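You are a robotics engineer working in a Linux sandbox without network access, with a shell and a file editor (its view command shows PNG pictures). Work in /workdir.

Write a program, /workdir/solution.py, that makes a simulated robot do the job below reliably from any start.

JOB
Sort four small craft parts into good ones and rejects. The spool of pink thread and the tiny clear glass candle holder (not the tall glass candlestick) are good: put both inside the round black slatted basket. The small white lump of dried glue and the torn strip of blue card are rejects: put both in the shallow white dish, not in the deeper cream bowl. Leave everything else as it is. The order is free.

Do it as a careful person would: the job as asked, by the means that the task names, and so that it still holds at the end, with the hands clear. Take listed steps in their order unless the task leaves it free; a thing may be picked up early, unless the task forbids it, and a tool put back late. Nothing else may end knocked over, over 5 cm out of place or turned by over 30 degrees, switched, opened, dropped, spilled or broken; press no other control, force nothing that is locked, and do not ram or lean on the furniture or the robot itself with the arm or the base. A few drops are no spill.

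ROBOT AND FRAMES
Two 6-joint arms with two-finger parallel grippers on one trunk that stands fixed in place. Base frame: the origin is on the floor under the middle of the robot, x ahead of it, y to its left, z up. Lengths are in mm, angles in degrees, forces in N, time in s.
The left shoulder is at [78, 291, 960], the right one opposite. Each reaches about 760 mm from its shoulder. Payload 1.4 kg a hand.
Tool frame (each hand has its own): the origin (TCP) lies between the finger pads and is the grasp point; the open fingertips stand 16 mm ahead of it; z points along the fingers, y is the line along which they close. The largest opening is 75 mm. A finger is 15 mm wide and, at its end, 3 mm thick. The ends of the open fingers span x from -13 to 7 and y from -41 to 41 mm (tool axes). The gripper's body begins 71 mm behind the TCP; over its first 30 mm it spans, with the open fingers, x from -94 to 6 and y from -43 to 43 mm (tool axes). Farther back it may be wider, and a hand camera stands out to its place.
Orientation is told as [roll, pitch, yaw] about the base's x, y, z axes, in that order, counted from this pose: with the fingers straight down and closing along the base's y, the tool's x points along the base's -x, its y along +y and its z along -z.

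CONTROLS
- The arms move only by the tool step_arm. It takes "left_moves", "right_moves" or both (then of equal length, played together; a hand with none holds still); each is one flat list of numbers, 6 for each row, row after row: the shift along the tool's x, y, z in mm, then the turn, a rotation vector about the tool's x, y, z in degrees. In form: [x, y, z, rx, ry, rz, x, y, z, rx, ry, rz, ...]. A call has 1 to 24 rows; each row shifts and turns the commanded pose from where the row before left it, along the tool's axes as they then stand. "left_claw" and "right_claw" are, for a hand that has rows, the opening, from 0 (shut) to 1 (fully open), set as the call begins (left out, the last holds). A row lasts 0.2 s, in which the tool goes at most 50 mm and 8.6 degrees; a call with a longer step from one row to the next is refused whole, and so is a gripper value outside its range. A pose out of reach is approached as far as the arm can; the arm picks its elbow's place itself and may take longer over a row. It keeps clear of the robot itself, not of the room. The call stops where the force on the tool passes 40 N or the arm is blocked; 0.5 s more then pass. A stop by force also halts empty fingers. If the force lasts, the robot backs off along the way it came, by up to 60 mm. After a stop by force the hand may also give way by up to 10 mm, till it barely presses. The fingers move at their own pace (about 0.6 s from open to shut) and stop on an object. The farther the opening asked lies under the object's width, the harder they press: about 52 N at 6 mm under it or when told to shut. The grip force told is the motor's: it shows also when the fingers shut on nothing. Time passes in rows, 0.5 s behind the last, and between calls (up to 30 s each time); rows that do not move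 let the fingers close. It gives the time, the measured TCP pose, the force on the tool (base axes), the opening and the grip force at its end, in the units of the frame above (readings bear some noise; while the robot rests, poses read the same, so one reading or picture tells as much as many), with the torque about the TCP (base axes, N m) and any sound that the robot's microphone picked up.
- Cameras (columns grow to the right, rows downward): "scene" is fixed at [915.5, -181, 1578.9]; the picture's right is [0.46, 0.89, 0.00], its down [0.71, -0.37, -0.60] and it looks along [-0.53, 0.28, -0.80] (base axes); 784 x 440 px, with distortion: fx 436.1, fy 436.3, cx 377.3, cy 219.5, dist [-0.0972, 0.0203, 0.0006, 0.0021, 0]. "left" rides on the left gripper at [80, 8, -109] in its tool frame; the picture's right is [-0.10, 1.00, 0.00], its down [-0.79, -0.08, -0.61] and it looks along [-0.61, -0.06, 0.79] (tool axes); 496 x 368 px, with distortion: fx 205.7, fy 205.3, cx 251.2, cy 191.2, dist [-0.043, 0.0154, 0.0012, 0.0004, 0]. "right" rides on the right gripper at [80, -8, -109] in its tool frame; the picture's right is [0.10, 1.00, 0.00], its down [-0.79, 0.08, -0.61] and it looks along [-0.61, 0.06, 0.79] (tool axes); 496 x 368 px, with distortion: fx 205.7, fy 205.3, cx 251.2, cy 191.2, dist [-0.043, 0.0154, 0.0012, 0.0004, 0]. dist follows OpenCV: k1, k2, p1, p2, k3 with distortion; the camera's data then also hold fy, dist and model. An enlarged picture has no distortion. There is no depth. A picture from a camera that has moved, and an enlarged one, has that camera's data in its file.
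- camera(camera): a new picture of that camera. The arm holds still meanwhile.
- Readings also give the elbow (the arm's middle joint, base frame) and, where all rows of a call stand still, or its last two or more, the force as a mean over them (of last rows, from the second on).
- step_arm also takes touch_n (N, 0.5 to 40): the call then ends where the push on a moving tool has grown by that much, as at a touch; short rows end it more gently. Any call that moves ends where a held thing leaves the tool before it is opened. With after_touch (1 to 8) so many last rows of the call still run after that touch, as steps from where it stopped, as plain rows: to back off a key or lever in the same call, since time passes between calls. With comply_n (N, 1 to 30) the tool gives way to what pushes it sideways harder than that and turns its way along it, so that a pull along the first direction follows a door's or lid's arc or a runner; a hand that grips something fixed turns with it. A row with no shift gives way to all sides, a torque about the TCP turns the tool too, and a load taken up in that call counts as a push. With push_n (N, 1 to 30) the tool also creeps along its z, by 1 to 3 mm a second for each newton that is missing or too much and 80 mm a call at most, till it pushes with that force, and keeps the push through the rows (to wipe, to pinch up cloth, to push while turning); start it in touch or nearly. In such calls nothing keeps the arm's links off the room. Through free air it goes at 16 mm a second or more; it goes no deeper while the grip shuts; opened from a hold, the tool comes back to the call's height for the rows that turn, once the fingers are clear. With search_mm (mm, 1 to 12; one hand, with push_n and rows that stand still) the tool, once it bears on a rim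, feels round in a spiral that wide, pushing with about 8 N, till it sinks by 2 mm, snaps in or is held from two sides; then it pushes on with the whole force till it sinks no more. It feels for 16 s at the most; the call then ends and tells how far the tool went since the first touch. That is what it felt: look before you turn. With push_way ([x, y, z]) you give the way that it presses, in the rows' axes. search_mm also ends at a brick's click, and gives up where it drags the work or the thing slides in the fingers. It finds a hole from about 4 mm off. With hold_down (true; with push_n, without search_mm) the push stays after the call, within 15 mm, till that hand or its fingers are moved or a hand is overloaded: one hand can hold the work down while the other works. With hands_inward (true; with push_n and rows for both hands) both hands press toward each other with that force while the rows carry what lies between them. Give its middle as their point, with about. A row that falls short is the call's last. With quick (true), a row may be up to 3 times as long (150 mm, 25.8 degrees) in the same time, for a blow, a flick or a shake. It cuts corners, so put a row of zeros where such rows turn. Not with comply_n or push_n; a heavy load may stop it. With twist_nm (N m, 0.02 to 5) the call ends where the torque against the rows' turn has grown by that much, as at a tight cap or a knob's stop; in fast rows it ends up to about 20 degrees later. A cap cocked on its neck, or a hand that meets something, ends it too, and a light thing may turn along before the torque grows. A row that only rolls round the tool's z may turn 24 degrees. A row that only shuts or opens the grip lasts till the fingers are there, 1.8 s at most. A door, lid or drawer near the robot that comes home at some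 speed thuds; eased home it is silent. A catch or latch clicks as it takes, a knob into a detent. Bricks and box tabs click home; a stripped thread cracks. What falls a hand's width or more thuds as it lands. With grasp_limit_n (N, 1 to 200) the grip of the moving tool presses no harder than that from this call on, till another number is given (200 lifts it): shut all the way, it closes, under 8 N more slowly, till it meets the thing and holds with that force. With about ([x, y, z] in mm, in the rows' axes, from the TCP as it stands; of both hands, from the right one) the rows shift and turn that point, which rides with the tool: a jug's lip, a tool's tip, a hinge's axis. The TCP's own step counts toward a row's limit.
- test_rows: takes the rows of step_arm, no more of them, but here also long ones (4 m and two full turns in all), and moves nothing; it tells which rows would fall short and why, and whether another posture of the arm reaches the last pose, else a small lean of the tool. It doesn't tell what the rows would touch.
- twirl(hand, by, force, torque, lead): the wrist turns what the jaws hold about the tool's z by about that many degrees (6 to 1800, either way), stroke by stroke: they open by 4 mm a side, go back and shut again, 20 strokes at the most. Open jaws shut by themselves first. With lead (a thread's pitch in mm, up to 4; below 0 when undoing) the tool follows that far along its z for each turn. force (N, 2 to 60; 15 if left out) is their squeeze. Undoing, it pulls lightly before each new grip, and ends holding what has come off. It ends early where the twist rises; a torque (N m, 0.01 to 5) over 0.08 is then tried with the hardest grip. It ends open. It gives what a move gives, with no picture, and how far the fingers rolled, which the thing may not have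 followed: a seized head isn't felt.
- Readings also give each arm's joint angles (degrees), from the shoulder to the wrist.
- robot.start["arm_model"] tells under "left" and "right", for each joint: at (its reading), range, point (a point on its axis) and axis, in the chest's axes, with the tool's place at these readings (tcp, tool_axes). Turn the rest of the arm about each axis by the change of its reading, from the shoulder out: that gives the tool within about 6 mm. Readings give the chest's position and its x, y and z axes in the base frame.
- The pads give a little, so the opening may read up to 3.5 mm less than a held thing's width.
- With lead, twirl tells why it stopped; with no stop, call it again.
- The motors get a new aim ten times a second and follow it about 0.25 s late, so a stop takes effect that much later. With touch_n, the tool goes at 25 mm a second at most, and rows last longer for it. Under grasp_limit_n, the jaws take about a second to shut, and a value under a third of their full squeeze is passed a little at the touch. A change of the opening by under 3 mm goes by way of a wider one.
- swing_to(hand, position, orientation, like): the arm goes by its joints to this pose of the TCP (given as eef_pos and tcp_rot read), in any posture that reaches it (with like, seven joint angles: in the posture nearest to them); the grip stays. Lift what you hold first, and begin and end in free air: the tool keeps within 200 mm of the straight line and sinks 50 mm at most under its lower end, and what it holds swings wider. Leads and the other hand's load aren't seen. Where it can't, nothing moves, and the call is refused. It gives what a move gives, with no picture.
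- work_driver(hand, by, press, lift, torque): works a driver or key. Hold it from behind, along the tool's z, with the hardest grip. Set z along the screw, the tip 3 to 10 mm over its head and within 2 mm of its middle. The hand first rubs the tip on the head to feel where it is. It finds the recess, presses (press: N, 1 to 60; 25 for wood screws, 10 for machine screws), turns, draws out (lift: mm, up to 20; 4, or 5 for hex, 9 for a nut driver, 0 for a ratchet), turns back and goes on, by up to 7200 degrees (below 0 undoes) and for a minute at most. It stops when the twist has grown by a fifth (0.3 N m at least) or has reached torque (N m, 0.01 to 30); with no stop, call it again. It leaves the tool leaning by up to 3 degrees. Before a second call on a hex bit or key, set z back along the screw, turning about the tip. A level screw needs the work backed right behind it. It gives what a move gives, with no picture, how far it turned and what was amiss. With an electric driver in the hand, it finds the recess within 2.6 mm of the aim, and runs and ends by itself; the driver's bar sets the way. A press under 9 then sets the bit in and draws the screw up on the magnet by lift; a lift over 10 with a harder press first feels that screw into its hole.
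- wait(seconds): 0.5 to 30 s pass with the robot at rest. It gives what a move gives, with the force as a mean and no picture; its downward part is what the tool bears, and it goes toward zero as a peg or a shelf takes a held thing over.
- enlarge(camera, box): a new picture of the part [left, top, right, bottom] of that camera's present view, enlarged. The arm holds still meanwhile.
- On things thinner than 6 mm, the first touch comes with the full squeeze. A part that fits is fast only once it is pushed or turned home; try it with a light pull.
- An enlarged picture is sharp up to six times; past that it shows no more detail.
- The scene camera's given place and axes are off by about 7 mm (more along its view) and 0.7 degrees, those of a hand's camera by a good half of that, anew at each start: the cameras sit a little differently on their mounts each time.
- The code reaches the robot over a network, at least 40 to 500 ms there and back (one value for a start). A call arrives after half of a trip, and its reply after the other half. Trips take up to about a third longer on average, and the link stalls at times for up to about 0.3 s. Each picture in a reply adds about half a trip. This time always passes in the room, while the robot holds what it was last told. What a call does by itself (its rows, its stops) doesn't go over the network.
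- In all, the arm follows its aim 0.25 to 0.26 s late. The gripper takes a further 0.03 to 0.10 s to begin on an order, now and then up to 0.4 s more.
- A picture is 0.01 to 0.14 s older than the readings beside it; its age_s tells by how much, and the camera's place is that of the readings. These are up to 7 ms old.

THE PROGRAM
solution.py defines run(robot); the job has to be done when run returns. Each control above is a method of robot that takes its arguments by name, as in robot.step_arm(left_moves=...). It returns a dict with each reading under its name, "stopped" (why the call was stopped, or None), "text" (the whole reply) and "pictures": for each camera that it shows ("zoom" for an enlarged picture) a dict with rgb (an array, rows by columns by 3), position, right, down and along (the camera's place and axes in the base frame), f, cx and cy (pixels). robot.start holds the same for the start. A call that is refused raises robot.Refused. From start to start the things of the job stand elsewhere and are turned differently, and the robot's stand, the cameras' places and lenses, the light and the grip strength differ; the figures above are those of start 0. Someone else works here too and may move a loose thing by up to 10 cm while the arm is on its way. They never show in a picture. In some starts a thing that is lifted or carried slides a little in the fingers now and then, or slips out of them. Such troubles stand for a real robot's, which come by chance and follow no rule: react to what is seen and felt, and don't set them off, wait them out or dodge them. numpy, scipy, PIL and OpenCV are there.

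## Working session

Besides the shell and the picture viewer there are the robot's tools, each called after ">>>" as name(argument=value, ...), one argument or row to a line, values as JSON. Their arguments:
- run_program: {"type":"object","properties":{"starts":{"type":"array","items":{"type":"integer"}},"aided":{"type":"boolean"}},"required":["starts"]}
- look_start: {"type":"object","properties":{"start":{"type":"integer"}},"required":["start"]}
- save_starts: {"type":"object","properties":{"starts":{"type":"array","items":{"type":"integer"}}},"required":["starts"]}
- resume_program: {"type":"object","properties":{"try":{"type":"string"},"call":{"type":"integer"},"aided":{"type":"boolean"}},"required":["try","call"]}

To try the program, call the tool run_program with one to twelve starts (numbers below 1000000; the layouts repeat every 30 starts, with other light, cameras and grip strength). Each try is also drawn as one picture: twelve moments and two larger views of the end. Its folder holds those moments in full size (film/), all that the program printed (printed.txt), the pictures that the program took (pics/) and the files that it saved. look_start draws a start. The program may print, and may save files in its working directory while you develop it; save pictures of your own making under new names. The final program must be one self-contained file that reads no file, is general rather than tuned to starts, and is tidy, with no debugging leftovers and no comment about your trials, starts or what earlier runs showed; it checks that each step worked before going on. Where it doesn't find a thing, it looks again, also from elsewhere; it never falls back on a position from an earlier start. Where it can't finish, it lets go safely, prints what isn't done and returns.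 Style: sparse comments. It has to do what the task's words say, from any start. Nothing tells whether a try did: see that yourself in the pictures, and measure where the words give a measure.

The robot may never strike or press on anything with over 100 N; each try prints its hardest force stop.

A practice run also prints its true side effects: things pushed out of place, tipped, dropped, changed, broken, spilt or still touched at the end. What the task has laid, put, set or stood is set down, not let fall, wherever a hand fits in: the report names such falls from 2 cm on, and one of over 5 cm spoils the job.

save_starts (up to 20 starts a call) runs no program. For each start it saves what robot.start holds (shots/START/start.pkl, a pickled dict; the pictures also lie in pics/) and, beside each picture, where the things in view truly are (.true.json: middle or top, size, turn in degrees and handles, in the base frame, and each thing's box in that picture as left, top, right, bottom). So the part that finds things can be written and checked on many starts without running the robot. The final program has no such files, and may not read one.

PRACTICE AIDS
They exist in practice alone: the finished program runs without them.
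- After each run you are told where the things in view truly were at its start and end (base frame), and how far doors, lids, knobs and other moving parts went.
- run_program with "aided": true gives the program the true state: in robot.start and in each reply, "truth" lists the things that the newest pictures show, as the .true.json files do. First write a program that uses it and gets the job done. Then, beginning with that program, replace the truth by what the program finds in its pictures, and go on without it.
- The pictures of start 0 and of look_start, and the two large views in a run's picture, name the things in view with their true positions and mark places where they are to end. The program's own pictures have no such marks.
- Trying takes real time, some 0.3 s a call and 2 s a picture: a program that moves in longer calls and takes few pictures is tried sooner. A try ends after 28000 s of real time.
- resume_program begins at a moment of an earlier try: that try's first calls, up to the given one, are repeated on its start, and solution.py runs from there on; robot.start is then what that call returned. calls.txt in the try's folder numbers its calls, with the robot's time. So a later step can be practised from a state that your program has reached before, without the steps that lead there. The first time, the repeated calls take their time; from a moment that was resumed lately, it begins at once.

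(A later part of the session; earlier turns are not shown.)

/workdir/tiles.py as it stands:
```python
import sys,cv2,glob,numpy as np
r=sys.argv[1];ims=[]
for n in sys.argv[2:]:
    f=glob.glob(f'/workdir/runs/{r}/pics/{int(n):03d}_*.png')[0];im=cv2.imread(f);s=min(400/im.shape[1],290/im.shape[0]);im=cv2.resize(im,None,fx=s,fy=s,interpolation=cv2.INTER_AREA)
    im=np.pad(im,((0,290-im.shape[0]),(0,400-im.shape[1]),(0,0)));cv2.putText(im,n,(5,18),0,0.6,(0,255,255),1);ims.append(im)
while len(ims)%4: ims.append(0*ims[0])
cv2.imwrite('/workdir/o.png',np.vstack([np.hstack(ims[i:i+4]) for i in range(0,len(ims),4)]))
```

```bash
cd /workdir && cat src/a_geometry.py src/b_arm.py
```

```text
"""Sorts four craft parts: spool and candle holder into the basket, glue lump and card into the dish."""
import copy

import cv2
import numpy as np
from scipy.optimize import least_squares
from scipy.spatial.transform import Rotation

TABLE = 750.0
UP = np.array([0.0, 0.0, 1.0])
DOWN = np.diag([-1.0, 1.0, -1.0])

GOALS = {"glass": "basket", "spool": "basket", "card": "dish", "glue": "dish"}
LOW_PARTS = ("card", "glue")
SIGNS = {"glass": "busy", "spool": "pink", "card": "blue", "glue": "pale"}
LEAST_SCORE = {"glass": 0.52, "spool": 0.6, "card": 0.62, "glue": 0.69}
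SHADED_SCORE = {"glass": 0.5, "spool": 0.4, "card": 0.4, "glue": 0.4}
LEAST_AREA = {"glass": 65, "spool": 130, "card": 300, "glue": 350}
OPENING = {"spool": 54, "glass": 56, "card": 42, "glue": 64}
SQUEEZE = {"spool": 18, "glass": 18, "card": 3, "glue": 14}
WIDTH = {"spool": (21, 46), "glass": (22, 38), "card": (6, 21), "glue": (26, 46)}
REACH = {"part": 780, "dish": 750, "basket": 850}
HIGH_LOOK, LOW_LOOK = 70, 34
CARD_FOOT = (15.5, 18.5)
SHOVE = 95

# Places for the hand camera to search, as radius and bearing from the arm's base.
STATIONS = ((560, 35), (560, 15), (420, 15), (420, 37), (420, 59), (560, 55), (690, 30), (700, 12))

# Grip height on the part and its place ahead of the TCP, each for a near and a far goal.
GRIP_AT = {"spool": ((32, 40), (2, 4)), "glass": ((23, 28), (2, 7)),
           "card": ((5, 5), (11, 11)), "glue": ((5, 5), (10, 10))}

# Container walls as (radius, height) of foot and rim, and their half thickness.
WALLS = {"basket": ((59.5, 4.0), (77.0, 72.7), 3.3), "dish": ((32.0, 5.0), (54.0, 23.0), 1.0)}

UPPER_ARM, FOREARM, WRIST, HAND, HAND_OFFSET, SHOULDER_OFFSET = 264.0, 252.2, 73.8, 166.7, 44.0, 20.0
ELBOW_ZERO = 13.8
FULL_GAP = 75.0
CAMERA = np.array([80.0, -8.0, -109.0])
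TRUNK_FRONT, TRUNK_TOP = 196.0, 880.0
SCALE = 1.5


def turn(degrees):
    return Rotation.from_rotvec(degrees, degrees=True).as_matrix()


def rotvec(matrix):
    return Rotation.from_matrix(matrix).as_rotvec(degrees=True)


def attitude(heading, tilt, lean=0.0):
    """Tool axes with the fingers tilted from straight down toward the heading, and leant to its left."""
    angles = np.stack(np.broadcast_arrays(heading, lean, -np.asarray(tilt)), -1)
    return Rotation.from_euler("ZXY", angles, degrees=True).as_matrix() @ DOWN


def level(degrees):
    a = np.radians(degrees)
    return np.stack([np.cos(a), np.sin(a), 0 * a], -1)


def bearing(v):
    return np.degrees(np.arctan2(v[..., 1], v[..., 0]))


def wrap(angle, period=360):
    return (angle + period / 2) % period - period / 2


def norm(v):
    return np.linalg.norm(v, axis=-1)


def ramp(values, low, high):
    return np.clip((values - low) / (high - low), 0, 1)


def grid(*axes):
    return [a.ravel().astype(float) for a in np.meshgrid(*axes, indexing="ij")]


def alike(a, b):
    return norm(a[0] - b[0]) < 20 and norm(rotvec(a[1] @ b[1].T)) < 14


def carried(p, R, points):
    return p[..., None, :] + points @ np.swapaxes(R, -1, -2)


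def revolve(profile, n=24):
    return np.vstack([r * level(np.arange(n) * 360 / n) + z * UP for r, z in profile])


def lay(spool):
    return spool[:, [2, 0, 1]] + [-21.5, 0, 14]


BALL = revolve([(0.5, -0.87), (0.87, -0.5), (1, 0), (0.87, 0.5), (0.5, 0.87), (0, 1)], 10)
SPOOL = [revolve([(r, low), (r, high)]) for r, low, high in ((12.5, 4, 39), (14, 0, 4), (14, 39, 43))]

# The glue lump as balls (x, y, z, radius) and strings; it is gripped securely only across its y.
LOBES = np.array([(3, 11, 8, 5), (7.5, -11.5, 6.5, 5), (-6.5, -4.5, 2.5, 8), (-9, 8.5, 4.5, 6),
                  (5.5, 0, 3.5, 9), (-11.5, 1, 3, 5), (-1, -9, 4.5, 4)])
STRINGS = np.array([[(15, -1, 12.5), (-17.5, 18, 20)], [(20, -3.5, 7.5), (2, -4, 18.5)]])
OVERTURNED = np.diag([1, -1, -1]) @ turn([0, 15, 0])

SHAPES = {
    "spool": revolve([(14, 0), (14, 43)]),
    "glass": revolve([(13.5, 0), (16, 28)]),
    "glue": revolve([(12, 0), (17, 6), (10, 16)], 16),
    "card": np.array([(x, y, z) for x in np.linspace(-34.5, 34.5, 7) for y, z in ((-9, 0), (9, 0), (0, 17.5))]),
    "dish": revolve([(32, 0), (54.8, 22.7), (54.1, 24)], 72),
    "basket": revolve([(59.2, 0), (60.4, 12.5), (76.8, 68.2), (77.3, 70.2), (76.3, 72.4), (74.3, 73.2)], 72),
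}


class Thing:
    def __init__(self, kind, xy, yaw=0.0, lying=False, floor=0.0, score=1.0):
        self.kind, self.yaw, self.lying, self.score = kind, yaw, lying, score
        self.at = np.array([xy[0], xy[1], TABLE + floor])
        self.shape = lay(SHAPES[kind]) if lying and kind == "spool" else SHAPES[kind]

    def points(self, body=None):
        return carried(self.at, turn(self.yaw * UP), self.shape if body is None else body)

    def holds(self, other):
        return norm((other.at - self.at)[:2]) < WALLS[self.kind][1][0] - 6

    def surface(self, points):
        """Height of a container's inside under the points."""
        (r0, z0), (r1, z1), thickness = WALLS[self.kind]
        return TABLE + np.interp(norm((points - self.at)[..., :2]) + 2 * thickness, [r0, r1], [z0, z1])

    def distance(self, points):
        d = points - self.at
        if self.kind in WALLS:
            (r0, z0), (r1, z1), thickness = WALLS[self.kind]
            r, z = np.hypot(d[..., 0], d[..., 1]) - r0, d[..., 2] - z0
            t = np.clip((r * (r1 - r0) + z * (z1 - z0)) / ((r1 - r0) ** 2 + (z1 - z0) ** 2), 0, 1)
            wall = np.hypot(r - t * (r1 - r0), z - t * (z1 - z0))
            beneath = (z < z1 - z0) & (z * (r1 - r0) < r * (z1 - z0)) & (r > 0)
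            return np.where(beneath, np.maximum(r - (r1 - r0), -wall), wall) - thickness
        length, radius, height = self.shape.max(0)
        along = np.maximum(np.abs(d @ level(self.yaw)) - (length - radius), 0)
        beside, over = np.hypot(along, d @ level(self.yaw + 90)) - radius, d[..., 2] - height
        return np.where(np.minimum(beside, over) > 0, np.hypot(beside, over), np.maximum(beside, over))


def finger_points(gap, side):
    points = []
    for s in np.arange(0, 73, 4.8):
        back = max(-5 - 1.15 * s, -94)
        for x in np.linspace(7, back, 2 + int(s // 25)):
            for y in (0, np.interp(s, [0, 26, 56, 72], [3, 7.5, 20, 26])):
                points.append((x, side * (gap / 2 + y), 16 - s))
    return np.array(points)


def body_points(gap):
    return np.column_stack(grid([-94, -45, 7], np.linspace(-1, 1, 7) * max(43, gap / 2 + 26), [-56, -72, -90]))


def hand_points(gap):
    camera = np.column_stack(grid([73, 85, 97], [-18, 2], [-129, -117, -104]))
    stalk = np.column_stack(grid(np.arange(-10, 75, 12), [-8], [-114]))
    wrist = revolve([(32, -120), (36, -170)], 8) - [HAND_OFFSET, 0, 0]
    return np.vstack([finger_points(gap, -1), finger_points(gap, 1), body_points(gap), camera, stalk, wrist])


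def clearance(points, obstacles):
    gaps = [thing.distance(points).min(-1) for thing in obstacles]
    return np.min(gaps + [np.full(points.shape[:-2], 1e3)], axis=0)


class Arm:
    """One arm. Poses are given in the frame of the map; `shift` and `twist` lead there from the readings."""

    def __init__(self, robot, side):
        self.robot, self.side, self.state = robot, side, robot.start
        foot = robot.start["arm_model"][side]["point"][0]
        self.base = np.array(robot.start["chest position"]) + [foot[0], foot[1], 0]
        self.shift, self.twist = np.zeros(3), np.zeros(3)
        self.aim, self.dropped = self.reading(), False

    def reading(self):
        R = Rotation.from_euler("xyz", self.state[self.side + "_tcp_rot"], degrees=True).as_matrix()
        return np.array(self.state[self.side + "_eef_pos"], float), R @ DOWN

    def pose(self):
        p, R = self.reading()
        return p + self.shift, turn(self.twist) @ R

    @property
    def gap(self):
        return self.state[self.side + "_finger_gap"]

    def as_read(self, p, R):
        return p - self.shift, turn(-self.twist) @ R

    def joints(self, p, R):
        """Swing, shoulder, elbow bend, wrist tilt, yaw and roll for a pose as read, and the arm's stretch."""
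        x, y, z = R[..., 0], R[..., 1], R[..., 2]
        w = p - HAND_OFFSET * x - HAND * z - self.base
        swing = bearing(w)
        out, left = level(swing), level(swing + 90)
        tilt = np.arctan2((z * out).sum(-1), -z[..., 2])
        yaw = np.arcsin(np.clip((z * left).sum(-1), -1, 1))
        back = -np.cos(tilt)[..., None] * out - np.sin(tilt)[..., None] * UP
        roll = np.arctan2((y * back).sum(-1), (x * back).sum(-1))
        r = norm(w[..., :2]) - SHOULDER_OFFSET - WRIST * np.sin(tilt)
        h = w[..., 2] + WRIST * np.cos(tilt)
        stretch = np.hypot(r, h)
        bend = np.arccos(np.clip((stretch ** 2 - UPPER_ARM ** 2 - FOREARM ** 2) / (2 * UPPER_ARM * FOREARM), -1, 1))
        shoulder = np.arctan2(r, h) - np.arctan2(FOREARM * np.sin(bend), UPPER_ARM + FOREARM * np.cos(bend))
        return np.stack([swing, *np.degrees([shoulder, bend, tilt, yaw, roll])], -1), stretch

    def forward(self, q):
        swing, shoulder, bend, tilt, yaw, roll = q
        a, b, c = np.radians([shoulder, shoulder + bend, 180 - tilt])
        r = SHOULDER_OFFSET + UPPER_ARM * np.sin(a) + FOREARM * np.sin(b) + WRIST * np.sin(c)
        h = UPPER_ARM * np.cos(a) + FOREARM * np.cos(b) + WRIST * np.cos(c)
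        R = Rotation.from_euler("ZYX", [swing, -tilt, yaw], degrees=True).as_matrix() @ turn(roll * UP) @ DOWN
        return self.base + r * level(swing) + h * UP + R @ [HAND_OFFSET, 0, HAND], R

    def reaches(self, p, R, slack=3.0, bent=0.0):
        p, R = self.as_read(p, R)
        q, stretch = self.joints(p, R)
        pitch = 180 - ELBOW_ZERO - q[..., 1] - q[..., 2] - q[..., 3]
        camera = p + R @ CAMERA
        off_trunk = np.maximum(camera[..., 0] - TRUNK_FRONT, camera[..., 2] - TRUNK_TOP) > 2 * slack
        return ((stretch < 515.5 - slack - bent) & (q[..., 2] < 150) & (np.abs(pitch) < 87 - slack)
                & (np.abs(q[..., 4]) < 80) & (np.abs(q[..., 5]) < 117 - slack) & off_trunk)

    def above(self, p, R, height):
        """The pose so much higher, tilted outward as far as the reach demands."""
        p = p + height * UP
        axis = level(bearing(p - self.base) - 90)
        for extra in np.arange(0, 40, 1.5):
            if self.reaches(p, turn(extra * axis) @ R, bent=min(height / 5, 5)):
                return p, turn(extra * axis) @ R
        while not self.reaches(p, R) and norm((p - self.base)[:2]) > 300:
            p = p - 5 * level(bearing(p - self.base))
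        return p, R

    @staticmethod
    def line(start, end, pace):
        (p0, R0), (p1, R1) = start, end
        w = rotvec(R1 @ R0.T)
        n = int(max(norm(p1 - p0) / pace, norm(w) / 6)) + 1
        return [(p0 + (p1 - p0) * t, turn(w * t) @ R0) for t in np.arange(1, n + 1) / n]

    def arc(self, start, end, pace):
        q0, q1 = (self.joints(*self.as_read(*pose))[0] for pose in (start, end))
        n = int(1.3 * len(self.line(start, end, pace))) + 1
        poses = [self.forward(q0 + (q1 - q0) * t) for t in np.arange(1, n + 1) / n]
        return [(p + self.shift, turn(self.twist) @ R) for p, R in poses]

    def step(self, poses, **options):
        """One call through the poses as read; false where it ended early."""
        rows = []
        for (p0, R0), (p1, R1) in zip([self.aim] + poses, poses):
            rows += [*(R0.T @ (p1 - p0)), *rotvec(R0.T @ R1)]
        self.state = self.robot.step_arm(**{self.side + "_moves": [float(v) for v in rows]}, **options)
        self.dropped |= "left the tool" in self.state["text"]
        ended = bool(self.state["stopped"]) or "out of reach" in self.state["text"]
        self.aim = self.reading() if ended or norm(poses[-1][0] - self.reading()[0]) > 35 else poses[-1]
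        return not ended

    def play(self, path, **options):
        poses = [self.aim]
        for pose in path:
            poses += self.line(poses[-1], self.as_read(*pose), 45)
        return all(self.step(poses[i:i + 24], **options) for i in range(1, len(poses), 24))

    def commanded(self):
        return self.aim[0] + self.shift, turn(self.twist) @ self.aim[1]

    def move(self, p, R, pace=20, **options):
        return self.play(self.line(self.commanded(), (p, R), pace), **options)

    def steer(self, p, R, pace=8):
        """Moves to the pose, allowing for the way the soft joints trail their command at present."""
        now, aim = self.pose(), self.commanded()
        lag, twist = aim[0] - now[0], rotvec(aim[1] @ now[1].T)
        target = p + lag * min(1, 22 / (norm(lag) + 1e-6)), turn(twist * min(1, 2 / (norm(twist) + 1e-6))) @ R
        for _ in range(20):
            if not self.reaches(*target, slack=0):
                target = target[0] - level(bearing(p - self.base)), target[1]
        return self.move(*target, pace=pace)

    def descend(self, p, R, heights, slack=9):
        """Comes down to the pose in stages; false if the hand is held up by more than the slack."""
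        for height in heights:
            stage, tolerance = self.above(p, R, height), 2 if height == heights[-1] else 7
            for _ in range(2):
                if not self.steer(*stage):
                    return False
                miss = self.pose()[0] - stage[0]
                if max(norm(miss[:2]), miss[2]) < tolerance:
                    break
            if miss[2] > slack:
                return False
        return True

    def land(self):
        """Lowers the fingertips until the table stops them; gives how much higher it is than mapped."""
        p, R = self.commanded()
        for depth in range(4, 33, 4):
            before = self.pose()[0][2]
            self.move(p - depth * UP, R, pace=4)
            now = self.pose()[0][2]
            if before - now < 1.5 and now - (p[2] - depth) > 7:
                break
        return carried(*self.pose(), hand_points(self.gap))[:, 2].min() - TABLE - 1

    def squeeze(self, gap, widest, force):
        """Closes the fingers, easing them up while the table or its edge holds them wider; true if it did."""
        self.grip(gap, 7, grasp_limit_n=force)
        held_back, top = self.gap > widest, self.pose()[0][2] + 3.5
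        for _ in range(9):
            if self.gap > widest and self.pose()[0][2] < top:
                p, R = self.commanded()
                self.move(p + 3.5 * UP, R, pace=2)
        if held_back:
            self.rest()
        return held_back

    def grip(self, gap, rows=1, **options):
        self.step([self.aim] * rows, **{self.side + "_claw": float(np.clip(gap / FULL_GAP, 0, 1))}, **options)

    def rest(self):
        self.step([self.aim])

    def tucked(self, swing=None):
        swing = self.joints(*self.reading())[0][0] if swing is None else swing
        return self.base + 195 * level(swing) + 35 * UP, attitude(swing, 5)

    def park(self):
        """Folds the arm and swings it out to the side, clear of the table and of the scene camera's view."""
        folded, aside = self.tucked(), self.tucked(85 * np.sign(self.base[1]))
        self.play(self.arc(self.commanded(), folded, 35) + self.arc(folded, aside, 35))
```

```bash
cd /workdir && cat src/c_view.py src/d_find.py src/d_parts.py
```

```text
def sample(image, uv):
    count = uv.size // 2
    rows = np.zeros((count // 1024 + 1, 1024, 2), np.float32)
    rows.reshape(-1, 2)[:count] = uv.reshape(-1, 2)
    values = cv2.remap(image, rows, None, cv2.INTER_LINEAR, borderMode=cv2.BORDER_CONSTANT)
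    return values.reshape((-1,) + image.shape[2:])[:count].reshape(uv.shape[:-1] + image.shape[2:])


def blur(image, sigma):
    return cv2.GaussianBlur(image, (0, 0), sigma)


def disc(radius):
    size = 2 * int(round(radius)) + 1
    return cv2.getStructuringElement(cv2.MORPH_ELLIPSE, (size, size))


class View:
    """A picture with its camera."""

    def __init__(self, picture):
        self.rgb = np.asarray(picture["rgb"])
        self.position = np.array(picture["position"], float)
        self.axes = self.stated = np.array([picture["right"], picture["down"], picture["along"]], float)
        self.f = np.array([picture["f"], picture.get("fy", picture["f"])])
        self.centre = np.array([picture["cx"], picture["cy"]])
        self.dist = picture.get("dist", np.zeros(5))
        self.size = np.array(self.rgb.shape[1::-1])
        self.clear = np.zeros(self.rgb.shape[:2], np.float32)
        self.clear[4:-4, 4:-4] = 1

    def moved(self, pivot, twist, shift):
        view, Q = copy.copy(self), turn(twist)
        view.position, view.axes = pivot + shift + Q @ (self.position - pivot), self.axes @ Q.T
        return view

    def enlarged(self, picture):
        """An enlarged picture of the same camera, placed and masked as this one is."""
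        view = View(picture)
        view.position, view.axes = self.position, view.axes @ self.stated.T @ self.axes
        pixels = np.stack(np.meshgrid(*map(np.arange, view.size)), -1)
        view.clear *= sample(self.clear, self.project(self.position + view.ray(pixels))) > 0.99
        return view

    def patch(self, at, size, along=None):
        """The picture of a camera in the same place that faces the point, at a fixed scale there."""
        view, half = copy.copy(self), int(size * SCALE / 2)
        along = at - self.position if along is None else along
        right = np.cross(self.axes[1], along)
        view.axes = np.array([axis / norm(axis) for axis in (right, np.cross(along, right), along)])
        view.f, view.dist = np.full(2, SCALE * view.depth(at)), np.zeros(5)
        view.centre = half - SCALE * view.axes[:2] @ (at - self.position)
        offsets = np.stack(np.meshgrid(*[np.arange(-half, half + 1) / SCALE] * 2), -1)
        uv = self.project(at + offsets @ view.axes[:2])
        shrink = self.f[0] / norm(at - self.position) / SCALE
        view.rgb = sample(blur(self.rgb, 0.4 * shrink) if shrink > 1.5 else self.rgb, uv)
        view.clear = np.float32(sample(self.clear, uv) > 0.99)
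        return view

    def ray(self, uv):
        return (uv - self.centre) / self.f @ self.axes[:2] + self.axes[2]

    def ground(self, uv, z):
        """Where the ray through a pixel of an undistorted picture meets that height."""
        ray = self.ray(uv)
        return self.position + ray * (z - self.position[2]) / min(ray[2], -0.05)

    def depth(self, points):
        return (points - self.position) @ self.axes[2]

    def overlooks(self, spots):
        """Those spots of the table that it sees, and not at a grazing angle."""
        steep = (norm(spots - self.position) < 2 * (self.position[2] - TABLE)) & (self.depth(spots) > 40)
        return spots[steep & (np.abs(2 * self.project(spots) / self.size - 1).max(1) < 1.1)]

    def project(self, points):
        d = (points - self.position) @ self.axes.T
        x, y = (np.clip(d[..., i] / np.maximum(d[..., 2], 1e-3), -4, 4) for i in (0, 1))
        k1, k2, p1, p2, _ = self.dist
        r2 = x * x + y * y
        k = 1 + r2 * (k1 + r2 * k2)
        u = x * k + 2 * p1 * x * y + p2 * (r2 + 2 * x * x)
        v = y * k + 2 * p2 * x * y + p1 * (r2 + 2 * y * y)
        return np.stack([u, v], -1) * self.f + self.centre

    def mask(self, *bodies):
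        """The pixels that these convex bodies cover."""
        image = np.zeros(self.clear.shape, np.uint8)
        for points in bodies:
            points = points[self.depth(points) > 5]
            if len(points):
                cv2.fillConvexPoly(image, cv2.convexHull(np.int32(16 * self.project(points))), 1, shift=4)
        return image

    def without(self, bodies, margin):
        view = copy.copy(self)
        for points in bodies:
            width = min(margin * self.f[0] / norm(points - self.position).mean(), 25)
            view.clear = view.clear * (1 - cv2.dilate(self.mask(points), disc(width)))
        return view

    def outline(self, points, spacing):
        """Evenly spaced points on a convex thing's outline, with the outward normals in the picture."""
        points = points[self.depth(points) > 0.3 * norm(points - self.position)]
        if len(points) < 10:
            return np.zeros((0, 3)), np.zeros((0, 2))
        uv = self.project(points)
        ring = cv2.convexHull(uv.astype(np.float32), returnPoints=False)[:, 0]
        ring = np.append(ring, ring[0])
        run = np.concatenate([[0], np.cumsum(norm(np.diff(points[ring], axis=0)))])
        at = np.arange(0, run[-1], spacing)
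        here, ahead = (np.column_stack([np.interp(s, run, c) for c in points[ring].T]) for s in (at, at + 0.5))
        tangent = self.project(ahead) - self.project(here)
        normals = tangent[:, ::-1] * [1, -1] / (norm(tangent)[:, None] + 1e-9)
        return here, normals * np.sign(np.median(((self.project(here) - uv.mean(0)) * normals).sum(1)))

    def relief(self, kind, distance):
        """A picture in which that container is higher than its surroundings."""
        red = np.log(blur(self.rgb[..., 0].astype(np.float32), 0.7) + 12)
        if kind == "dish":
            return red
        return cv2.morphologyEx(-red, cv2.MORPH_CLOSE, disc(min(5 * self.f[0] / distance, 16)))


def edge_points(relief, clear, uv, normals, reach, least):
    """The steepest outward fall near each point, and whether there is one."""
    offsets = np.arange(-reach, reach + 0.01, 0.25)
    line = uv[:, None] + offsets[:, None] * normals[:, None]
    fall = sample(relief, line - normals[:, None]) - sample(relief, line + normals[:, None])
    fall *= sample(clear, line) > 0.99
    best = (fall * (1 - 0.4 * (offsets / reach) ** 2)).argmax(1)
    rows = np.arange(len(uv))
    return line[rows, best], (fall[rows, best] > least) & (best > 0) & (best < len(offsets) - 1)


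def jacobian(function, x):
    base = function(x)
    return np.stack([(function(x + 0.05 * e) - base) / 0.05 for e in np.eye(len(x))], -1)


def align(outlines, place, spread, clear, least=0.12):
    """The parameters x with which `place(x, i, points)` lays each outline i on edges, and how well each matches.

    An outline is a function of x that gives its points and normals, paired with the picture that shows its edges.
    """
    rng = np.random.default_rng(0)
    x = np.zeros(len(spread))
    for scale, width in ((1.2, 3.0), (0.6, 2.5), (0.35, 1.5), (0.2, 1.0)):
        guesses = rng.normal(size=(2500, len(x))) * spread * scale * rng.uniform(0.3, 1, (2500, 1))
        guesses[0] = 0
        score = -0.15 * (((x + guesses) / spread) ** 2).sum(1)
        for i, (curve, relief) in enumerate(outlines):
            points, normals = curve(x)
            if len(points):
                slopes = jacobian(lambda y: place(y, i, points), x)
                uv = place(x, i, points) + np.einsum("nij,tj->tni", slopes, guesses)
                soft, step = blur(relief, width), 1.3 * width * normals
                fall = np.clip(sample(soft, uv - step) - sample(soft, uv + step), -least, 3 * least) - least
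                score += (fall * (sample(clear, uv) > 0.99)).sum(1) / (3 * least)
        x = x + guesses[score.argmax()]
    match = np.zeros(len(outlines))
    for reach in (5, 4, 3, 2.5, 2.5):
        found = []
        for i, (curve, relief) in enumerate(outlines):
            points, normals = curve(x)
            seen = sample(clear, place(x, i, points)) > 0.99 if len(points) else np.zeros(0, bool)
            match[i] = 0
            if seen.sum() >= 20:
                points, normals = points[seen], normals[seen]
                uv = place(x, i, points)
                edges, good = edge_points(relief, clear, uv, normals, reach, least)
                match[i] = (good & (norm(edges - uv) < 1.6)).mean()
                if good.mean() > 0.4:
                    found.append((i, points[good], normals[good], edges[good]))
        if not found:
            break

        def misfit(y):
            # The points of one outline err together, so each outline counts as 20 of them at most.
            gaps = [((place(y, i, P) - edges) * n).sum(1) / (0.3 * reach) for i, P, n, edges in found]
            terms = [np.sign(g) * np.sqrt(np.log1p(g * g) * min(20 / len(g), 1)) for g in gaps]
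            return np.concatenate(terms + [y / spread])

        x = least_squares(misfit, x, max_nfev=15).x
    return x, match


def fit_mount(view, p, R):
    """How far the hand camera sits from its stated place, from the outline of the open fingers."""
    outer = np.array([(7, 40.3, 15), (7, 42.5, 3), (7, 44.7, -10), (7, 57.2, -40)])
    inner = np.array([(-7.5, 38, 15), (-18, 38, 3), (-26, 38, -10)])
    relief = -np.log(blur(view.rgb[..., 0].astype(np.float32), 0.6) + 12)

    def place(x, _, points):
        return view.project(carried(p, R, points - x))

    def finger(side):
        points, normals = [[7.2, 39 * side, 16]], [[0, -1]]
        for edge, outward in ((outer, side), (inner, -side)):
            edge = edge * [1, side, 1]
            for a, b in zip(edge, edge[1:]):
                du, dv = np.diff(place(0, 0, np.array([a, b])), axis=0)[0]
                points += [a + (b - a) * t for t in np.arange(0.06, 1, 0.125)]
                normals += [np.array([dv, -du]) / np.hypot(du, dv) * np.sign(dv) * outward] * 8
        return lambda x: (np.array(points), np.array(normals))

    x, match = align([(finger(side), relief) for side in (-1, 1)], place, np.full(3, 4.0), view.clear, 0.07)
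    return x, match.min()


def fit_containers(view, pivot, containers, spread):
    """The camera's twist and shift that lay the containers on their pictures; their own shifts and matches."""
    def camera(x):
        return view.moved(pivot, x[:3], x[3:6])

    def slide(x, i):
        return np.append(x[6 + 2 * i:8 + 2 * i], 0)

    def place(x, i, points):
        return camera(x).project(points + slide(x, i))

    def curve(i):
        def outline(x):
            points, normals = camera(x).outline(containers[i].points() + slide(x, i), 5)
            sharp = (points[:, 2] > TABLE + 20) | (containers[i].kind == "basket")  # the dish's foot is in its shade
            return points[sharp] - slide(x, i), normals[sharp]
        return outline

    outlines = [(curve(i), view.relief(c.kind, norm(c.at - view.position))) for i, c in enumerate(containers)]
    x, match = align(outlines, place, np.asarray(spread, float), view.clear)
    return x[:3], x[3:6], [slide(x, i) for i in range(len(containers))], match


def peaks(spots, score, count, apart):
    """The best spots that lie at least so far apart."""
    chosen = []
    score = score.copy()
    while len(chosen) < count and len(score) and score.max() > 0:
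        chosen.append(score.argmax())
        score[norm(spots - spots[chosen[-1]]) < apart] = 0
    return chosen


def find_container(view, kind, spots):
    """The container among these spots of the table whose outline and colour fit best, or None."""
    radius, height = WALLS[kind][1]
    ring = level(np.arange(0, 360, 7.5))
    spots = view.overlooks(spots)
    if not len(spots):
        return None
    relief = blur(view.relief(kind, np.median(norm(spots - view.position))), 1.0)
    inner, outer = (view.project(spots[:, None] + r * ring + height * UP) for r in (radius - 5, radius + 6))
    fall = np.clip(sample(relief, inner) - sample(relief, outer), -0.2, 0.3)
    score = (fall * (sample(view.clear, inner) * sample(view.clear, outer) > 0.99)).mean(1)
    found = []
    for i in peaks(spots, score - 0.07, 4, 40):
        thing = Thing(kind, spots[i])
        _, _, slides, match = fit_containers(view, thing.at, [thing], [0.01] * 6 + [5, 5])
        thing.at += slides[0]
        thing.score = match[0] + 2 * score[i]
        if match[0] < 0.7:
            continue
        if kind == "dish":
            inside = view.project(thing.at + revolve([(45, 15), (25, 5)]))
            colours = sample(view.rgb, inside)[sample(view.clear, inside) > 0.99]
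            red, _, blue = (np.median(colours, axis=0) if len(colours) else np.zeros(3)) + 10.0
            thing.score += np.log(blue / 200) + 2 * min(np.log(blue / red), -0.15)
        if thing.score > 0.3:
            found.append(thing)
    return max(found, key=lambda thing: thing.score, default=None)


def channels(patch):
    return np.log(blur(patch.rgb.astype(np.float32), 0.8) + 8).transpose(2, 0, 1)


def glitter(image, usable):
    """Fine detail that runs in all directions, as the facets of glass show it."""
    detail = blur(np.abs(image - blur(image, 2.5)), 1.2)
    grain = np.percentile(detail[usable], 30) if usable.any() else 1.0
    detail = ramp(detail, 1.5 * grain + 0.003, 3 * grain + 0.04) * usable
    angle = 2 * np.arctan2(*np.gradient(image))
    cos, sin, total = (blur(np.float32(detail * v), 3.5 * SCALE) for v in (np.cos(angle), np.sin(angle), 1))
    return detail * ramp(np.hypot(cos, sin) / (total + 0.01), 0.85, 0.55)


def cues(patch):
    """For each sign of a part, how strongly each pixel shows it."""
    red, green, blue = channels(patch)
    seen = patch.clear > 0
    grey = np.where(seen, patch.rgb[..., 1], np.median(patch.rgb[..., 1][seen])).astype(np.uint8)
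    light = green - np.log(cv2.medianBlur(grey, 85) + np.float32(8))
    foreign = (np.hypot(red - green - 0.22, blue - green + 0.14) > 0.21) | (light > 0.5) | (light < -0.9)
    solid = cv2.morphologyEx(np.uint8(foreign | ~seen), cv2.MORPH_OPEN, disc(2.5 * SCALE))
    bare = (cv2.dilate(solid, disc(3 * SCALE)) == 0) & seen
    signs = {
        "pink": ramp(red + blue - 2 * green, 0.3, 0.5) * ramp(red - green, 0.3, 0.45) * ramp(red - green, 1.1, 0.9),
        "blue": ramp(blue - red, -0.15, 0.1) * ramp(red, 5.4, 5.1),
        "pale": ramp(light, 0.1, 0.5) * ramp(red - green, 0.42, 0.3) * ramp(blue - green, 0.1, 0),
        "thin": ramp(cv2.morphologyEx(green, cv2.MORPH_TOPHAT, disc(4)), 0.03, 0.2),
        "busy": np.where(bare, glitter(green, bare), 0.3),
    }
    signs = {name: np.float32(np.where(seen, image, 0.3)) for name, image in signs.items()}
    return signs | {"vivid": np.float32(ramp(red - green, 0.45, 0.55) * seen)}


def around(mask, near, far):
    distance = cv2.distanceTransform(1 - mask, cv2.DIST_L2, 3) / SCALE
    return np.uint8((distance > near) & (distance < far))


def pattern(patch, part):
    """What a part shows in a patch, as terms of weight, sign and mask."""
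    def mask(*bodies):
        return patch.mask(*map(part.points, bodies))

    def contrast(weight, sign, inside, near=0.5, far=6):
        return [(weight, sign, inside), (-weight, sign, around(inside, near, far))]

    if part.kind == "card":
        return contrast(1, "blue", mask(part.shape), far=9)
    if part.kind == "spool":
        thread, *ends = (lay(body) if part.lying else body for body in SPOOL)
        end = mask(min(ends, key=lambda body: norm(part.points(body).mean(0) - patch.position)))
        return contrast(0.8, "pink", mask(thread) & ~end, far=9) + [(0.25, "pale", end)]
    if part.kind == "glue":
        lobes = [lobe[:3] + lobe[3] * BALL for lobe in LOBES]
        if part.lying:
            whole = mask(*(lobe @ OVERTURNED + 12 * UP for lobe in lobes))
            terms = contrast(0.93, "pale", whole)
        else:
            strings = mask(*(np.vstack([a + 0.6 * BALL, b + 0.6 * BALL]) for a, b in STRINGS))
            whole = strings | mask(*lobes)
            terms = contrast(0.7, "pale", whole) + contrast(0.7, "thin", strings, 0.7, 3)
        return terms + [(-1.2, "vivid", around(whole, 0, 7))]
    whole = mask(revolve([(14.5, 0), (17.5, 27)]))
    rim, foot = (mask(revolve([(r, z)])) - mask(revolve([(r - 4.5, z)])) for r, z in ((17.5, 26), (14.5, 2)))
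    return [(0.6, "busy", whole), (0.7, "busy", rim | foot), (-1.3, "busy", around(whole, 1, 8)), (-0.6, "pale", whole)]


def fit_part(view, guess, turns, lying=False):
    """The part's best place within about 15 mm of the guess, scored by how well it matches there."""
    middle = guess.at + guess.shape[:, 2].mean() * UP
    patch = view.patch(middle, 130 if guess.kind == "card" else 110)
    best = Thing(guess.kind, guess.at, score=0)
    if patch.clear.mean() < 0.2:
        return best
    signs, trim = cues(patch), int(15 * SCALE)

    def mean(image, mask):
        mask = np.float32(mask[trim:-trim, trim:-trim])
        return cv2.matchTemplate(image, mask, cv2.TM_CCORR) / max(mask.sum(), 150)

    for yaw in turns:
        part = Thing(guess.kind, guess.at, yaw, lying, guess.at[2] - TABLE)
        score = sum(weight * mean(signs[sign], mask) for weight, sign, mask in pattern(patch, part))
        _, part.score, _, where = cv2.minMaxLoc(score)
        part.at = part.at + patch.ground(patch.centre + where - trim, middle[2]) - middle
        best = part if part.score > best.score else best
    return best


def match_part(view, guess, handled=False):
    """The part near the guess, in the turn and posture that match best."""
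    turns = np.arange(0, 360, 5) if guess.kind == "glue" else np.arange(0, 180, 10)
    part = fit_part(view, guess, turns if guess.kind in LOW_PARTS else [0])
    if guess.kind == "spool" or guess.kind == "glue" and handled:
        lying = fit_part(view, guess, turns, lying=True)
        part = lying if lying.score > part.score + 0.03 else part
    fine = np.arange(-4, 5, 2) if guess.kind in LOW_PARTS or part.lying else np.zeros(1)
    return fit_part(view, part, part.yaw + fine, part.lying)


def find_parts(view, kind, spots, handled=False):
    """Every likely sighting of that part at these spots of the table."""
    spots = view.overlooks(spots)
    spots = spots[sample(view.clear, view.project(spots + 12 * UP)) > 0.99]
    if len(spots) < 20:
        return []
    plan = view.patch((spots.min(0) + spots.max(0)) / 2 + 12 * UP, np.ptp(spots, axis=0).max() + 60, along=-UP)
    shown = cv2.resize(cues(plan)[SIGNS[kind]], None, fx=0.25, fy=0.25, interpolation=cv2.INTER_AREA)
    score = sample(blur(shown, 2 * SCALE) - 0.7 * blur(shown, 6 * SCALE), plan.project(spots + 12 * UP) / 4)
    return [match_part(view, Thing(kind, spots[i]), handled) for i in peaks(spots, score - 0.17, 5, 35)]


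def find_inside(view, kind, container):
    """The part as it lies in the container that is its goal, or None."""
    (foot, floor), (rim, top), _ = WALLS[container.kind]
    patch = view.patch(container.at + 15 * UP, 170)
    inside = patch.mask(container.points(revolve([(rim - 7, top)]))) * np.uint8(patch.clear)
    bottom = inside & patch.mask(container.points(revolve([(foot - 2, floor), (foot - 2, floor + 6)])))
    if bottom.sum() < 500:
        return None
    signs, (red, green, blue) = cues(patch), channels(patch)
    red, warm = blur(red, 0.8), blur(red - blue, 0.8)

    def beside(other):
        return 1 - cv2.dilate(cv2.morphologyEx(np.uint8(other), cv2.MORPH_OPEN, disc(2 * SCALE)), disc(4 * SCALE))

    spool = np.uint8((signs["pink"] > 0.5) | (red > np.median(red[bottom > 0]) + 1.2))
    if kind == "glass":
        sparkle = cv2.morphologyEx(red, cv2.MORPH_TOPHAT, disc(5 * SCALE))
        shown = (sparkle + warm - np.median(warm[bottom > 0])) * bottom * beside(spool)
    elif kind == "spool":
        shown = cv2.erode(spool, disc(3.5 * SCALE)) * inside
    elif kind == "glue":
        shown = glitter(green, inside * beside(signs["blue"] > 0.5) > 0)
    else:
        shown = signs["blue"] * cv2.dilate(inside, disc(5 * SCALE))
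    shown = cv2.morphologyEx(np.uint8(shown > 0.5), cv2.MORPH_CLOSE, disc(3 * SCALE))
    window = disc((SHAPES[kind][:, 0].max() + 3) * SCALE)
    _, area, _, where = cv2.minMaxLoc(blur(cv2.filter2D(shown / SCALE ** 2, -1, window), SCALE))
    if area < LEAST_AREA[kind]:
        return None
    part = Thing(kind, patch.ground(np.array(where), TABLE + floor + SHAPES[kind][:, 2].mean()), floor=floor)
    if kind in ("card", "spool"):
        part = match_part(view, part)
    return part if container.holds(part) else None
```

```bash
cd /workdir && python3 tiles.py 063_start5016 146 147 150 151 178 179 181 199 200 202 221 222
```

```text
(no output)
```

View /workdir/o.png

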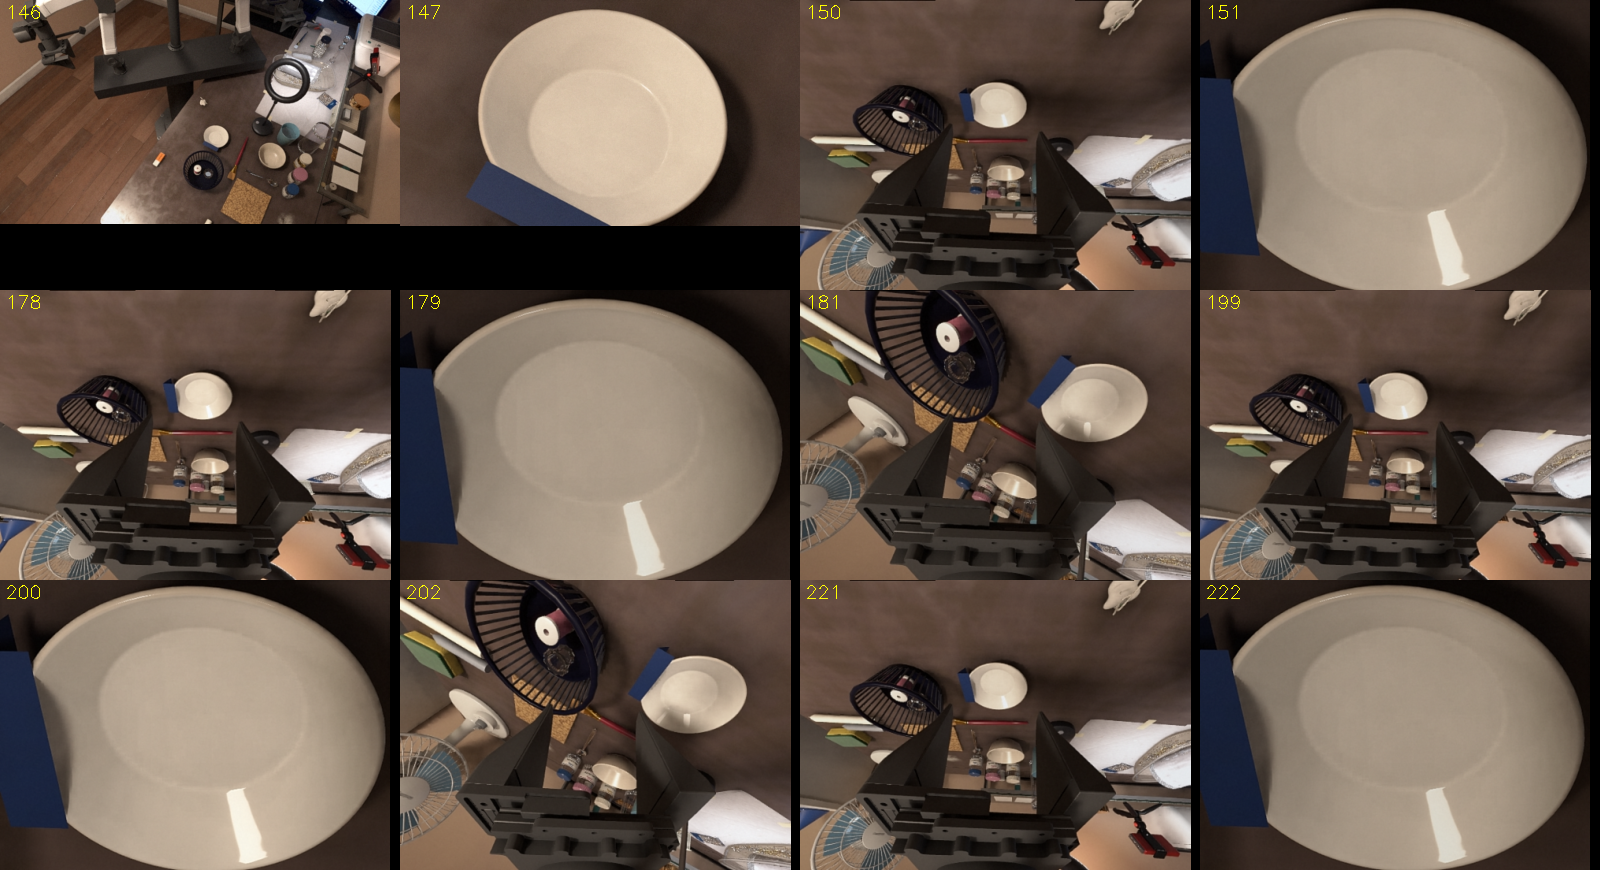

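```bash
cd /workdir && ls runs/058_start5016/pics | tail -30 | grep png; ls runs/058_start5016/film; cat runs/058_start5016/printed.txt; sed -n 76,260p runs/058_start5016/calls.txt | cut -c1-100 | paste - - - - | column -t | head -60; cat t_end.py; cat src/z_dev.py
```

```text
295_right.png
297_right.png
299_right.png
301_right.png
302_zoom.png
307_scene.png
308_zoom.png
309_zoom.png
310_scene.png
311_zoom.png
312_zoom.png
313_zoom.png
314_zoom.png
315_zoom.png
316_zoom.png
00_0s.png
01_41s.png
02_77s.png
03_105s.png
04_152s.png
05_209s.png
06_295s.png
07_350s.png
08_452s.png
09_479s.png
10_535s.png
11_545s.png
import glob,sys,cv2,numpy as np
T=[]
for r in sorted(glob.glob(f'runs/{sys.argv[1]}_start*')):
    z=sorted(glob.glob(r+'/pics/*zoom*.png'))[-2:]
    ims=[cv2.imread(f) for f in z]
    ims=[cv2.resize(i,(214,int(214*i.shape[0]/i.shape[1])),interpolation=cv2.INTER_AREA) for i in ims]
    ims=[np.pad(i,((0,200),(0,0),(0,0)))[:190] for i in ims]
    im=np.uint8(255*(np.hstack(ims)/255.)**0.7); cv2.putText(im,r[-4:],(3,14),0,0.5,(0,255,255),1); T.append(im)
while len(T)%3: T.append(0*T[0])
cv2.imwrite('o.png',np.vstack([np.hstack(T[i:i+3]) for i in range(0,len(T),3)])); print(len(T))


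import pickle, traceback, time as _time
np.set_printoptions(precision=1, suppress=True, linewidth=220, legacy='1.25')
NAMES = dict(spool='thread spool', glass='small glass candle holder', glue='dried glue wad', card='torn card scrap', dish='trinket dish', basket='round slatted basket')
TRUTH, VIEWS, JOB = {}, [], []
_print = print


def print(*a):
    if str(a[0]).startswith(('Not done', 'Stopped', 'The ')): _print(*a)
    _print(*a, file=_LOG, flush=True)


class Spy:
    def __init__(s, robot):
        s.r, s.start, s.Refused, s.n = robot, robot.start, robot.Refused, 0
        s.take(robot.start)

    def take(s, reply):
        for t in reply.get('truth', []):
            old = TRUTH.get(t['name'])
            held = JOB and JOB[0].load is not None and t['name'] == NAMES.get(JOB[0].kind)
            if old and 'centre' in t and norm(np.array(t['centre']) - old['centre']) > 4 and not held:
                print('  MOVED', t['name'], old['centre'], t['centre'], 'call', s.n)
            elif old and t['name'] in (NAMES['dish'], NAMES['basket'], 'ring light') and (t['centre'] != old['centre'] or t['tilt'] > 1):
                print('  NUDGE', t['name'], np.array(t['centre']) - old['centre'], 'yaw', t['yaw'] - old['yaw'], 'tilt', t['tilt'], 'call', s.n)
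            TRUTH[t['name']] = t
        if reply.get('stopped'):
            print('  STOP call', s.n, reply['stopped'])
        if 'out of reach' in reply.get('text', ''):
            print('  SHORT call', s.n, [l for l in reply['text'].splitlines() if 'out of reach' in l][0][60:300], reply.get('right_joint angles'))
        return reply

    def __getattr__(s, name):
        def call(**kw):
            s.n += 1
            return s.take(getattr(s.r, name)(**kw))
        return call


def offset():
    job = JOB[0]
    d = [(job.things[k].at - TRUTH[NAMES[k]]['centre']) * [1, 1, 0] for k in WALLS if k in job.things and NAMES[k] in TRUTH]
    return np.zeros(3) if not d else min(d, key=norm) if norm(d[0] - d[-1]) > 12 else np.mean(d, 0)


def show(part):
    if part is None: return 'none'
    t = TRUTH.get(NAMES[part.kind]); s = '%s %.2f at %s yaw %d%s' % (part.kind, part.score, part.at[:2].round(), part.yaw, ' lying' * part.lying)
    if t:
        s += ' err %s' % (part.at - t['centre'] - offset())[:2]
        if part.kind in ('card', 'glue'): s += ' eyaw %d' % wrap(part.yaw - t['yaw'] - 110 * (part.kind == 'glue'), 180)
    return s


def state(tag):
    job = JOB[0]; a = job.arm; q, Q = a.pose(); st = a.state; t = TRUTH.get(NAMES.get(job.kind))
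    tips = carried(q, Q, np.vstack([finger_points(a.gap, 1), finger_points(a.gap, -1)]))[:, 2].min() - TABLE
    print('  %-7s #%d' % (tag, job.robot.n), 'tips %.1f' % tips, 'cmd', a.commanded()[0] - q, 'F', np.array(st['right_wrist_force']), 'gap', a.gap, st['right_grip_force'],
          *(('obj(tool)', (t['centre'] + offset() - q) @ Q, 'z', t['centre'][2], 'tilt', t['tilt']) if t else ()))


def keep(tag, view, kind):
    job = JOB[0]
    if any(v['view']['rgb'] is view.rgb for v in VIEWS[-3:]): return
    d = dict(view.__dict__); d['clear'] = np.uint8(d['clear'])
    VIEWS.append(dict(view=d, tag=tag, truth=copy.deepcopy(TRUTH), offset=offset(), args=(kind,), kind=job.kind, held=job.load is not None, sorted=set(job.sorted),
                      things={k: (t.at.copy(), t.yaw, t.lying, t.score) for k, t in job.things.items()}, call=job.robot.n, pose=job.arm.pose(), gap=job.arm.gap))


def hook(owner, name, before=None, after=None):
    get, put = (owner.get, owner.__setitem__) if isinstance(owner, dict) else (lambda n: getattr(owner, n), lambda n, v: setattr(owner, n, v))
    f = get(name)
    def g(*a, **k):
        if before: before(*a, **k)
        r = f(*a, **k)
        if after: after(r, *a, **k)
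        return r
    put(name, g)


def _pick(job, kind):
    job.kind = kind; print('PICK', kind, job.arm.state['time'], show(job.things[kind]))
def _plan(r, arm, part, *a):
    if r is None: print('! no grasp plan', show(part))
    else:
        q = arm.joints(*r[:2])[0]; print('  plan tilt %d yaw %d roll %d gap %d r %d' % (q[3], q[4], q[5], r[2], norm((part.at - arm.base)[:2])), 'skew %d' % wrap(bearing(r[1][:, 1]) - 90 - part.yaw, 180))
def _spot(r, job, kind):
    print('  spot' if r else '! lost', show(job.things.get(kind)), '(close %s)' % LAST[0])
LAST = ['']
def _match(r, view, guess, *a):
    if view.f[0] > 300 and view.position[2] < 1200: LAST[0] = '%.2f' % r.score; keep('close', view, guess.kind)
def _look(r, job):
    keep('hand', r[0], None); print('  look #%d' % job.robot.n, r[1], 'twist', job.arm.twist, 'shift', job.arm.shift - offset(), 'mounts', len(job.mounts))
def _sight(r, job, view, kind, spots):
    keep('sight', view, kind)
    for p in r: print('  sight', show(p))
def _inside(r, view, kind, c):
    keep('inside', view, kind); print('  inside' if r else '! not inside', kind, show(r))
def _follow(r, job, view, *a, **k):
    if r and not k and job.robot.n > 1: print('! follow #%d' % job.robot.n, 'scene' if view.position[2] > 1200 else 'hand', [show(job.things[k]) for k in WALLS if k in job.things])

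G = globals()
hook(Job, 'pick', _pick, lambda r, *a: state('picked' if r else '! failed'))
hook(G, 'plan_grasp', None, _plan)
hook(G, 'plan_release', None, lambda r, arm, held, up, gap, goal, *a: print('  fall %d' % (carried(r[0], r[1], held)[:, 2].mean() - goal.surface(goal.at) - (held @ up[2]).mean() + (held @ up[2]).min()), r[2]) if r else print('! no release plan'))
hook(G, 'match_part', None, _match)
hook(G, 'find_inside', None, _inside)
hook(Job, 'spot', None, _spot)
hook(Job, 'look', None, _look)
hook(Job, 'sight', None, _sight)
hook(Job, 'follow', None, _follow)
hook(Job, 'survey', lambda job, kinds: print('SURVEY', list(kinds)))
hook(Job, 'look_over', lambda job, t: print('OVER', t))
hook(Job, 'peer', None, lambda r, job, kind: print('! peer', kind, r))
hook(Job, 'settle', None, lambda r, job, goal: state('settled'))
hook(Job, 'shove', None, lambda r, job, *a: state('! shoved'))
hook(G, 'plan_shove', None, lambda r, arm, part, *a: print('! shove plan', r and (r[2], r[0] + 16 * r[1][:, 2] - part.at, arm.joints(*r[:2])[0][3:])))
hook(Job, 'sweep', lambda job, k: (setattr(job, 'kind', k), print('! sweep', show(job.things[k]))), lambda r, job, *a: state('! swept'))
hook(G, 'plan_sweep', None, lambda r, arm, *a: print('  sweep plan', r and (r[2], arm.joints(*r[:2])[0][3:])))
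hook(Arm, 'steer', None, lambda r, a, p, R, **k: k.get('pace') == 4 and state('stroke'))
hook(Job, 'put_back', lambda job: state('! putback'))
hook(Job, 'lower', None, lambda r, *a: state('lowered' if r else '! notlowered'))
hook(Arm, 'grip', lambda a, gap, *r, **k: gap == 0 and state('down'), lambda r, a, gap, *x, **k: gap == 0 and state('shut'))
hook(Arm, 'squeeze', None, lambda r, a, *g: r and state('! eased'))
hook(Arm, 'land', None, lambda r, a: (setattr(a, 'n0', getattr(a, 'n0', 0) + 1), state('landed')))
hook(Arm, 'steer', None, lambda r, a, p, R, **k: JOB[0].load is not None and print('    steer #%d' % a.robot.n, 'miss', a.pose()[0] - p, 'z %.0f' % (p[2] - TABLE), 'cmd', a.commanded()[0] - a.pose()[0], 'F', np.array(a.state['right_wrist_force']), 'room %.1f' % clearance(carried(*a.pose(), hand_points(a.gap)), [JOB[0].things[GOALS[JOB[0].kind]]])))
hook(Arm, 'descend', None, lambda r, a, p, R, h, *x: r or state('! heldup %s' % (h,)))
hook(Job, '__init__', None, lambda r, job, robot: (JOB.append(job), setattr(job, 'kind', None)))
_run = run


def run(robot):
    global _LOG
    _LOG = open('dev.txt', 'w')
    try:
        _run(Spy(robot))
    except Exception:
        traceback.print_exc(file=__import__('sys').stdout); print(traceback.format_exc())
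    pickle.dump(VIEWS, open('views.pkl', 'wb'))
    print('end cpu %d' % _time.process_time())bash: column: command not found
```

```bash
cd /workdir && ls runs/058_start5016/pics | grep png | tr '\n' ' ' | cut -c700-; echo; python3 tiles.py 058_start5016 $(ls runs/058_start5016/pics | grep png | cut -c1-3 | awk '$1>=195 && $1<=262' | tr '\n' ' ' | cut -d' ' -f1-20)
```

```text
png 175_scene.png 177_scene.png 185_scene.png 186_zoom.png 189_right.png 190_zoom.png 191_scene.png 192_zoom.png 193_zoom.png 194_zoom.png 195_zoom.png 196_zoom.png 197_zoom.png 199_right.png 200_zoom.png 203_right.png 204_zoom.png 236_scene.png 237_zoom.png 240_right.png 241_zoom.png 244_right.png 245_zoom.png 255_right.png 259_scene.png 262_scene.png 269_scene.png 270_zoom.png 272_scene.png 273_zoom.png 274_zoom.png 275_scene.png 276_zoom.png 277_zoom.png 278_zoom.png 279_zoom.png 280_zoom.png 281_zoom.png 284_right.png 286_right.png 288_right.png 290_right.png 293_right.png 295_right.png 297_right.png 299_right.png 301_right.png 302_zoom.png 307_scene.png 308_zoom.png 309_zoom.png 310_scene.png 311_zoom.png 312_zoom.png 313_zoom.png 314_zoom.png 315_zoom.png 316_zoom.png 
```

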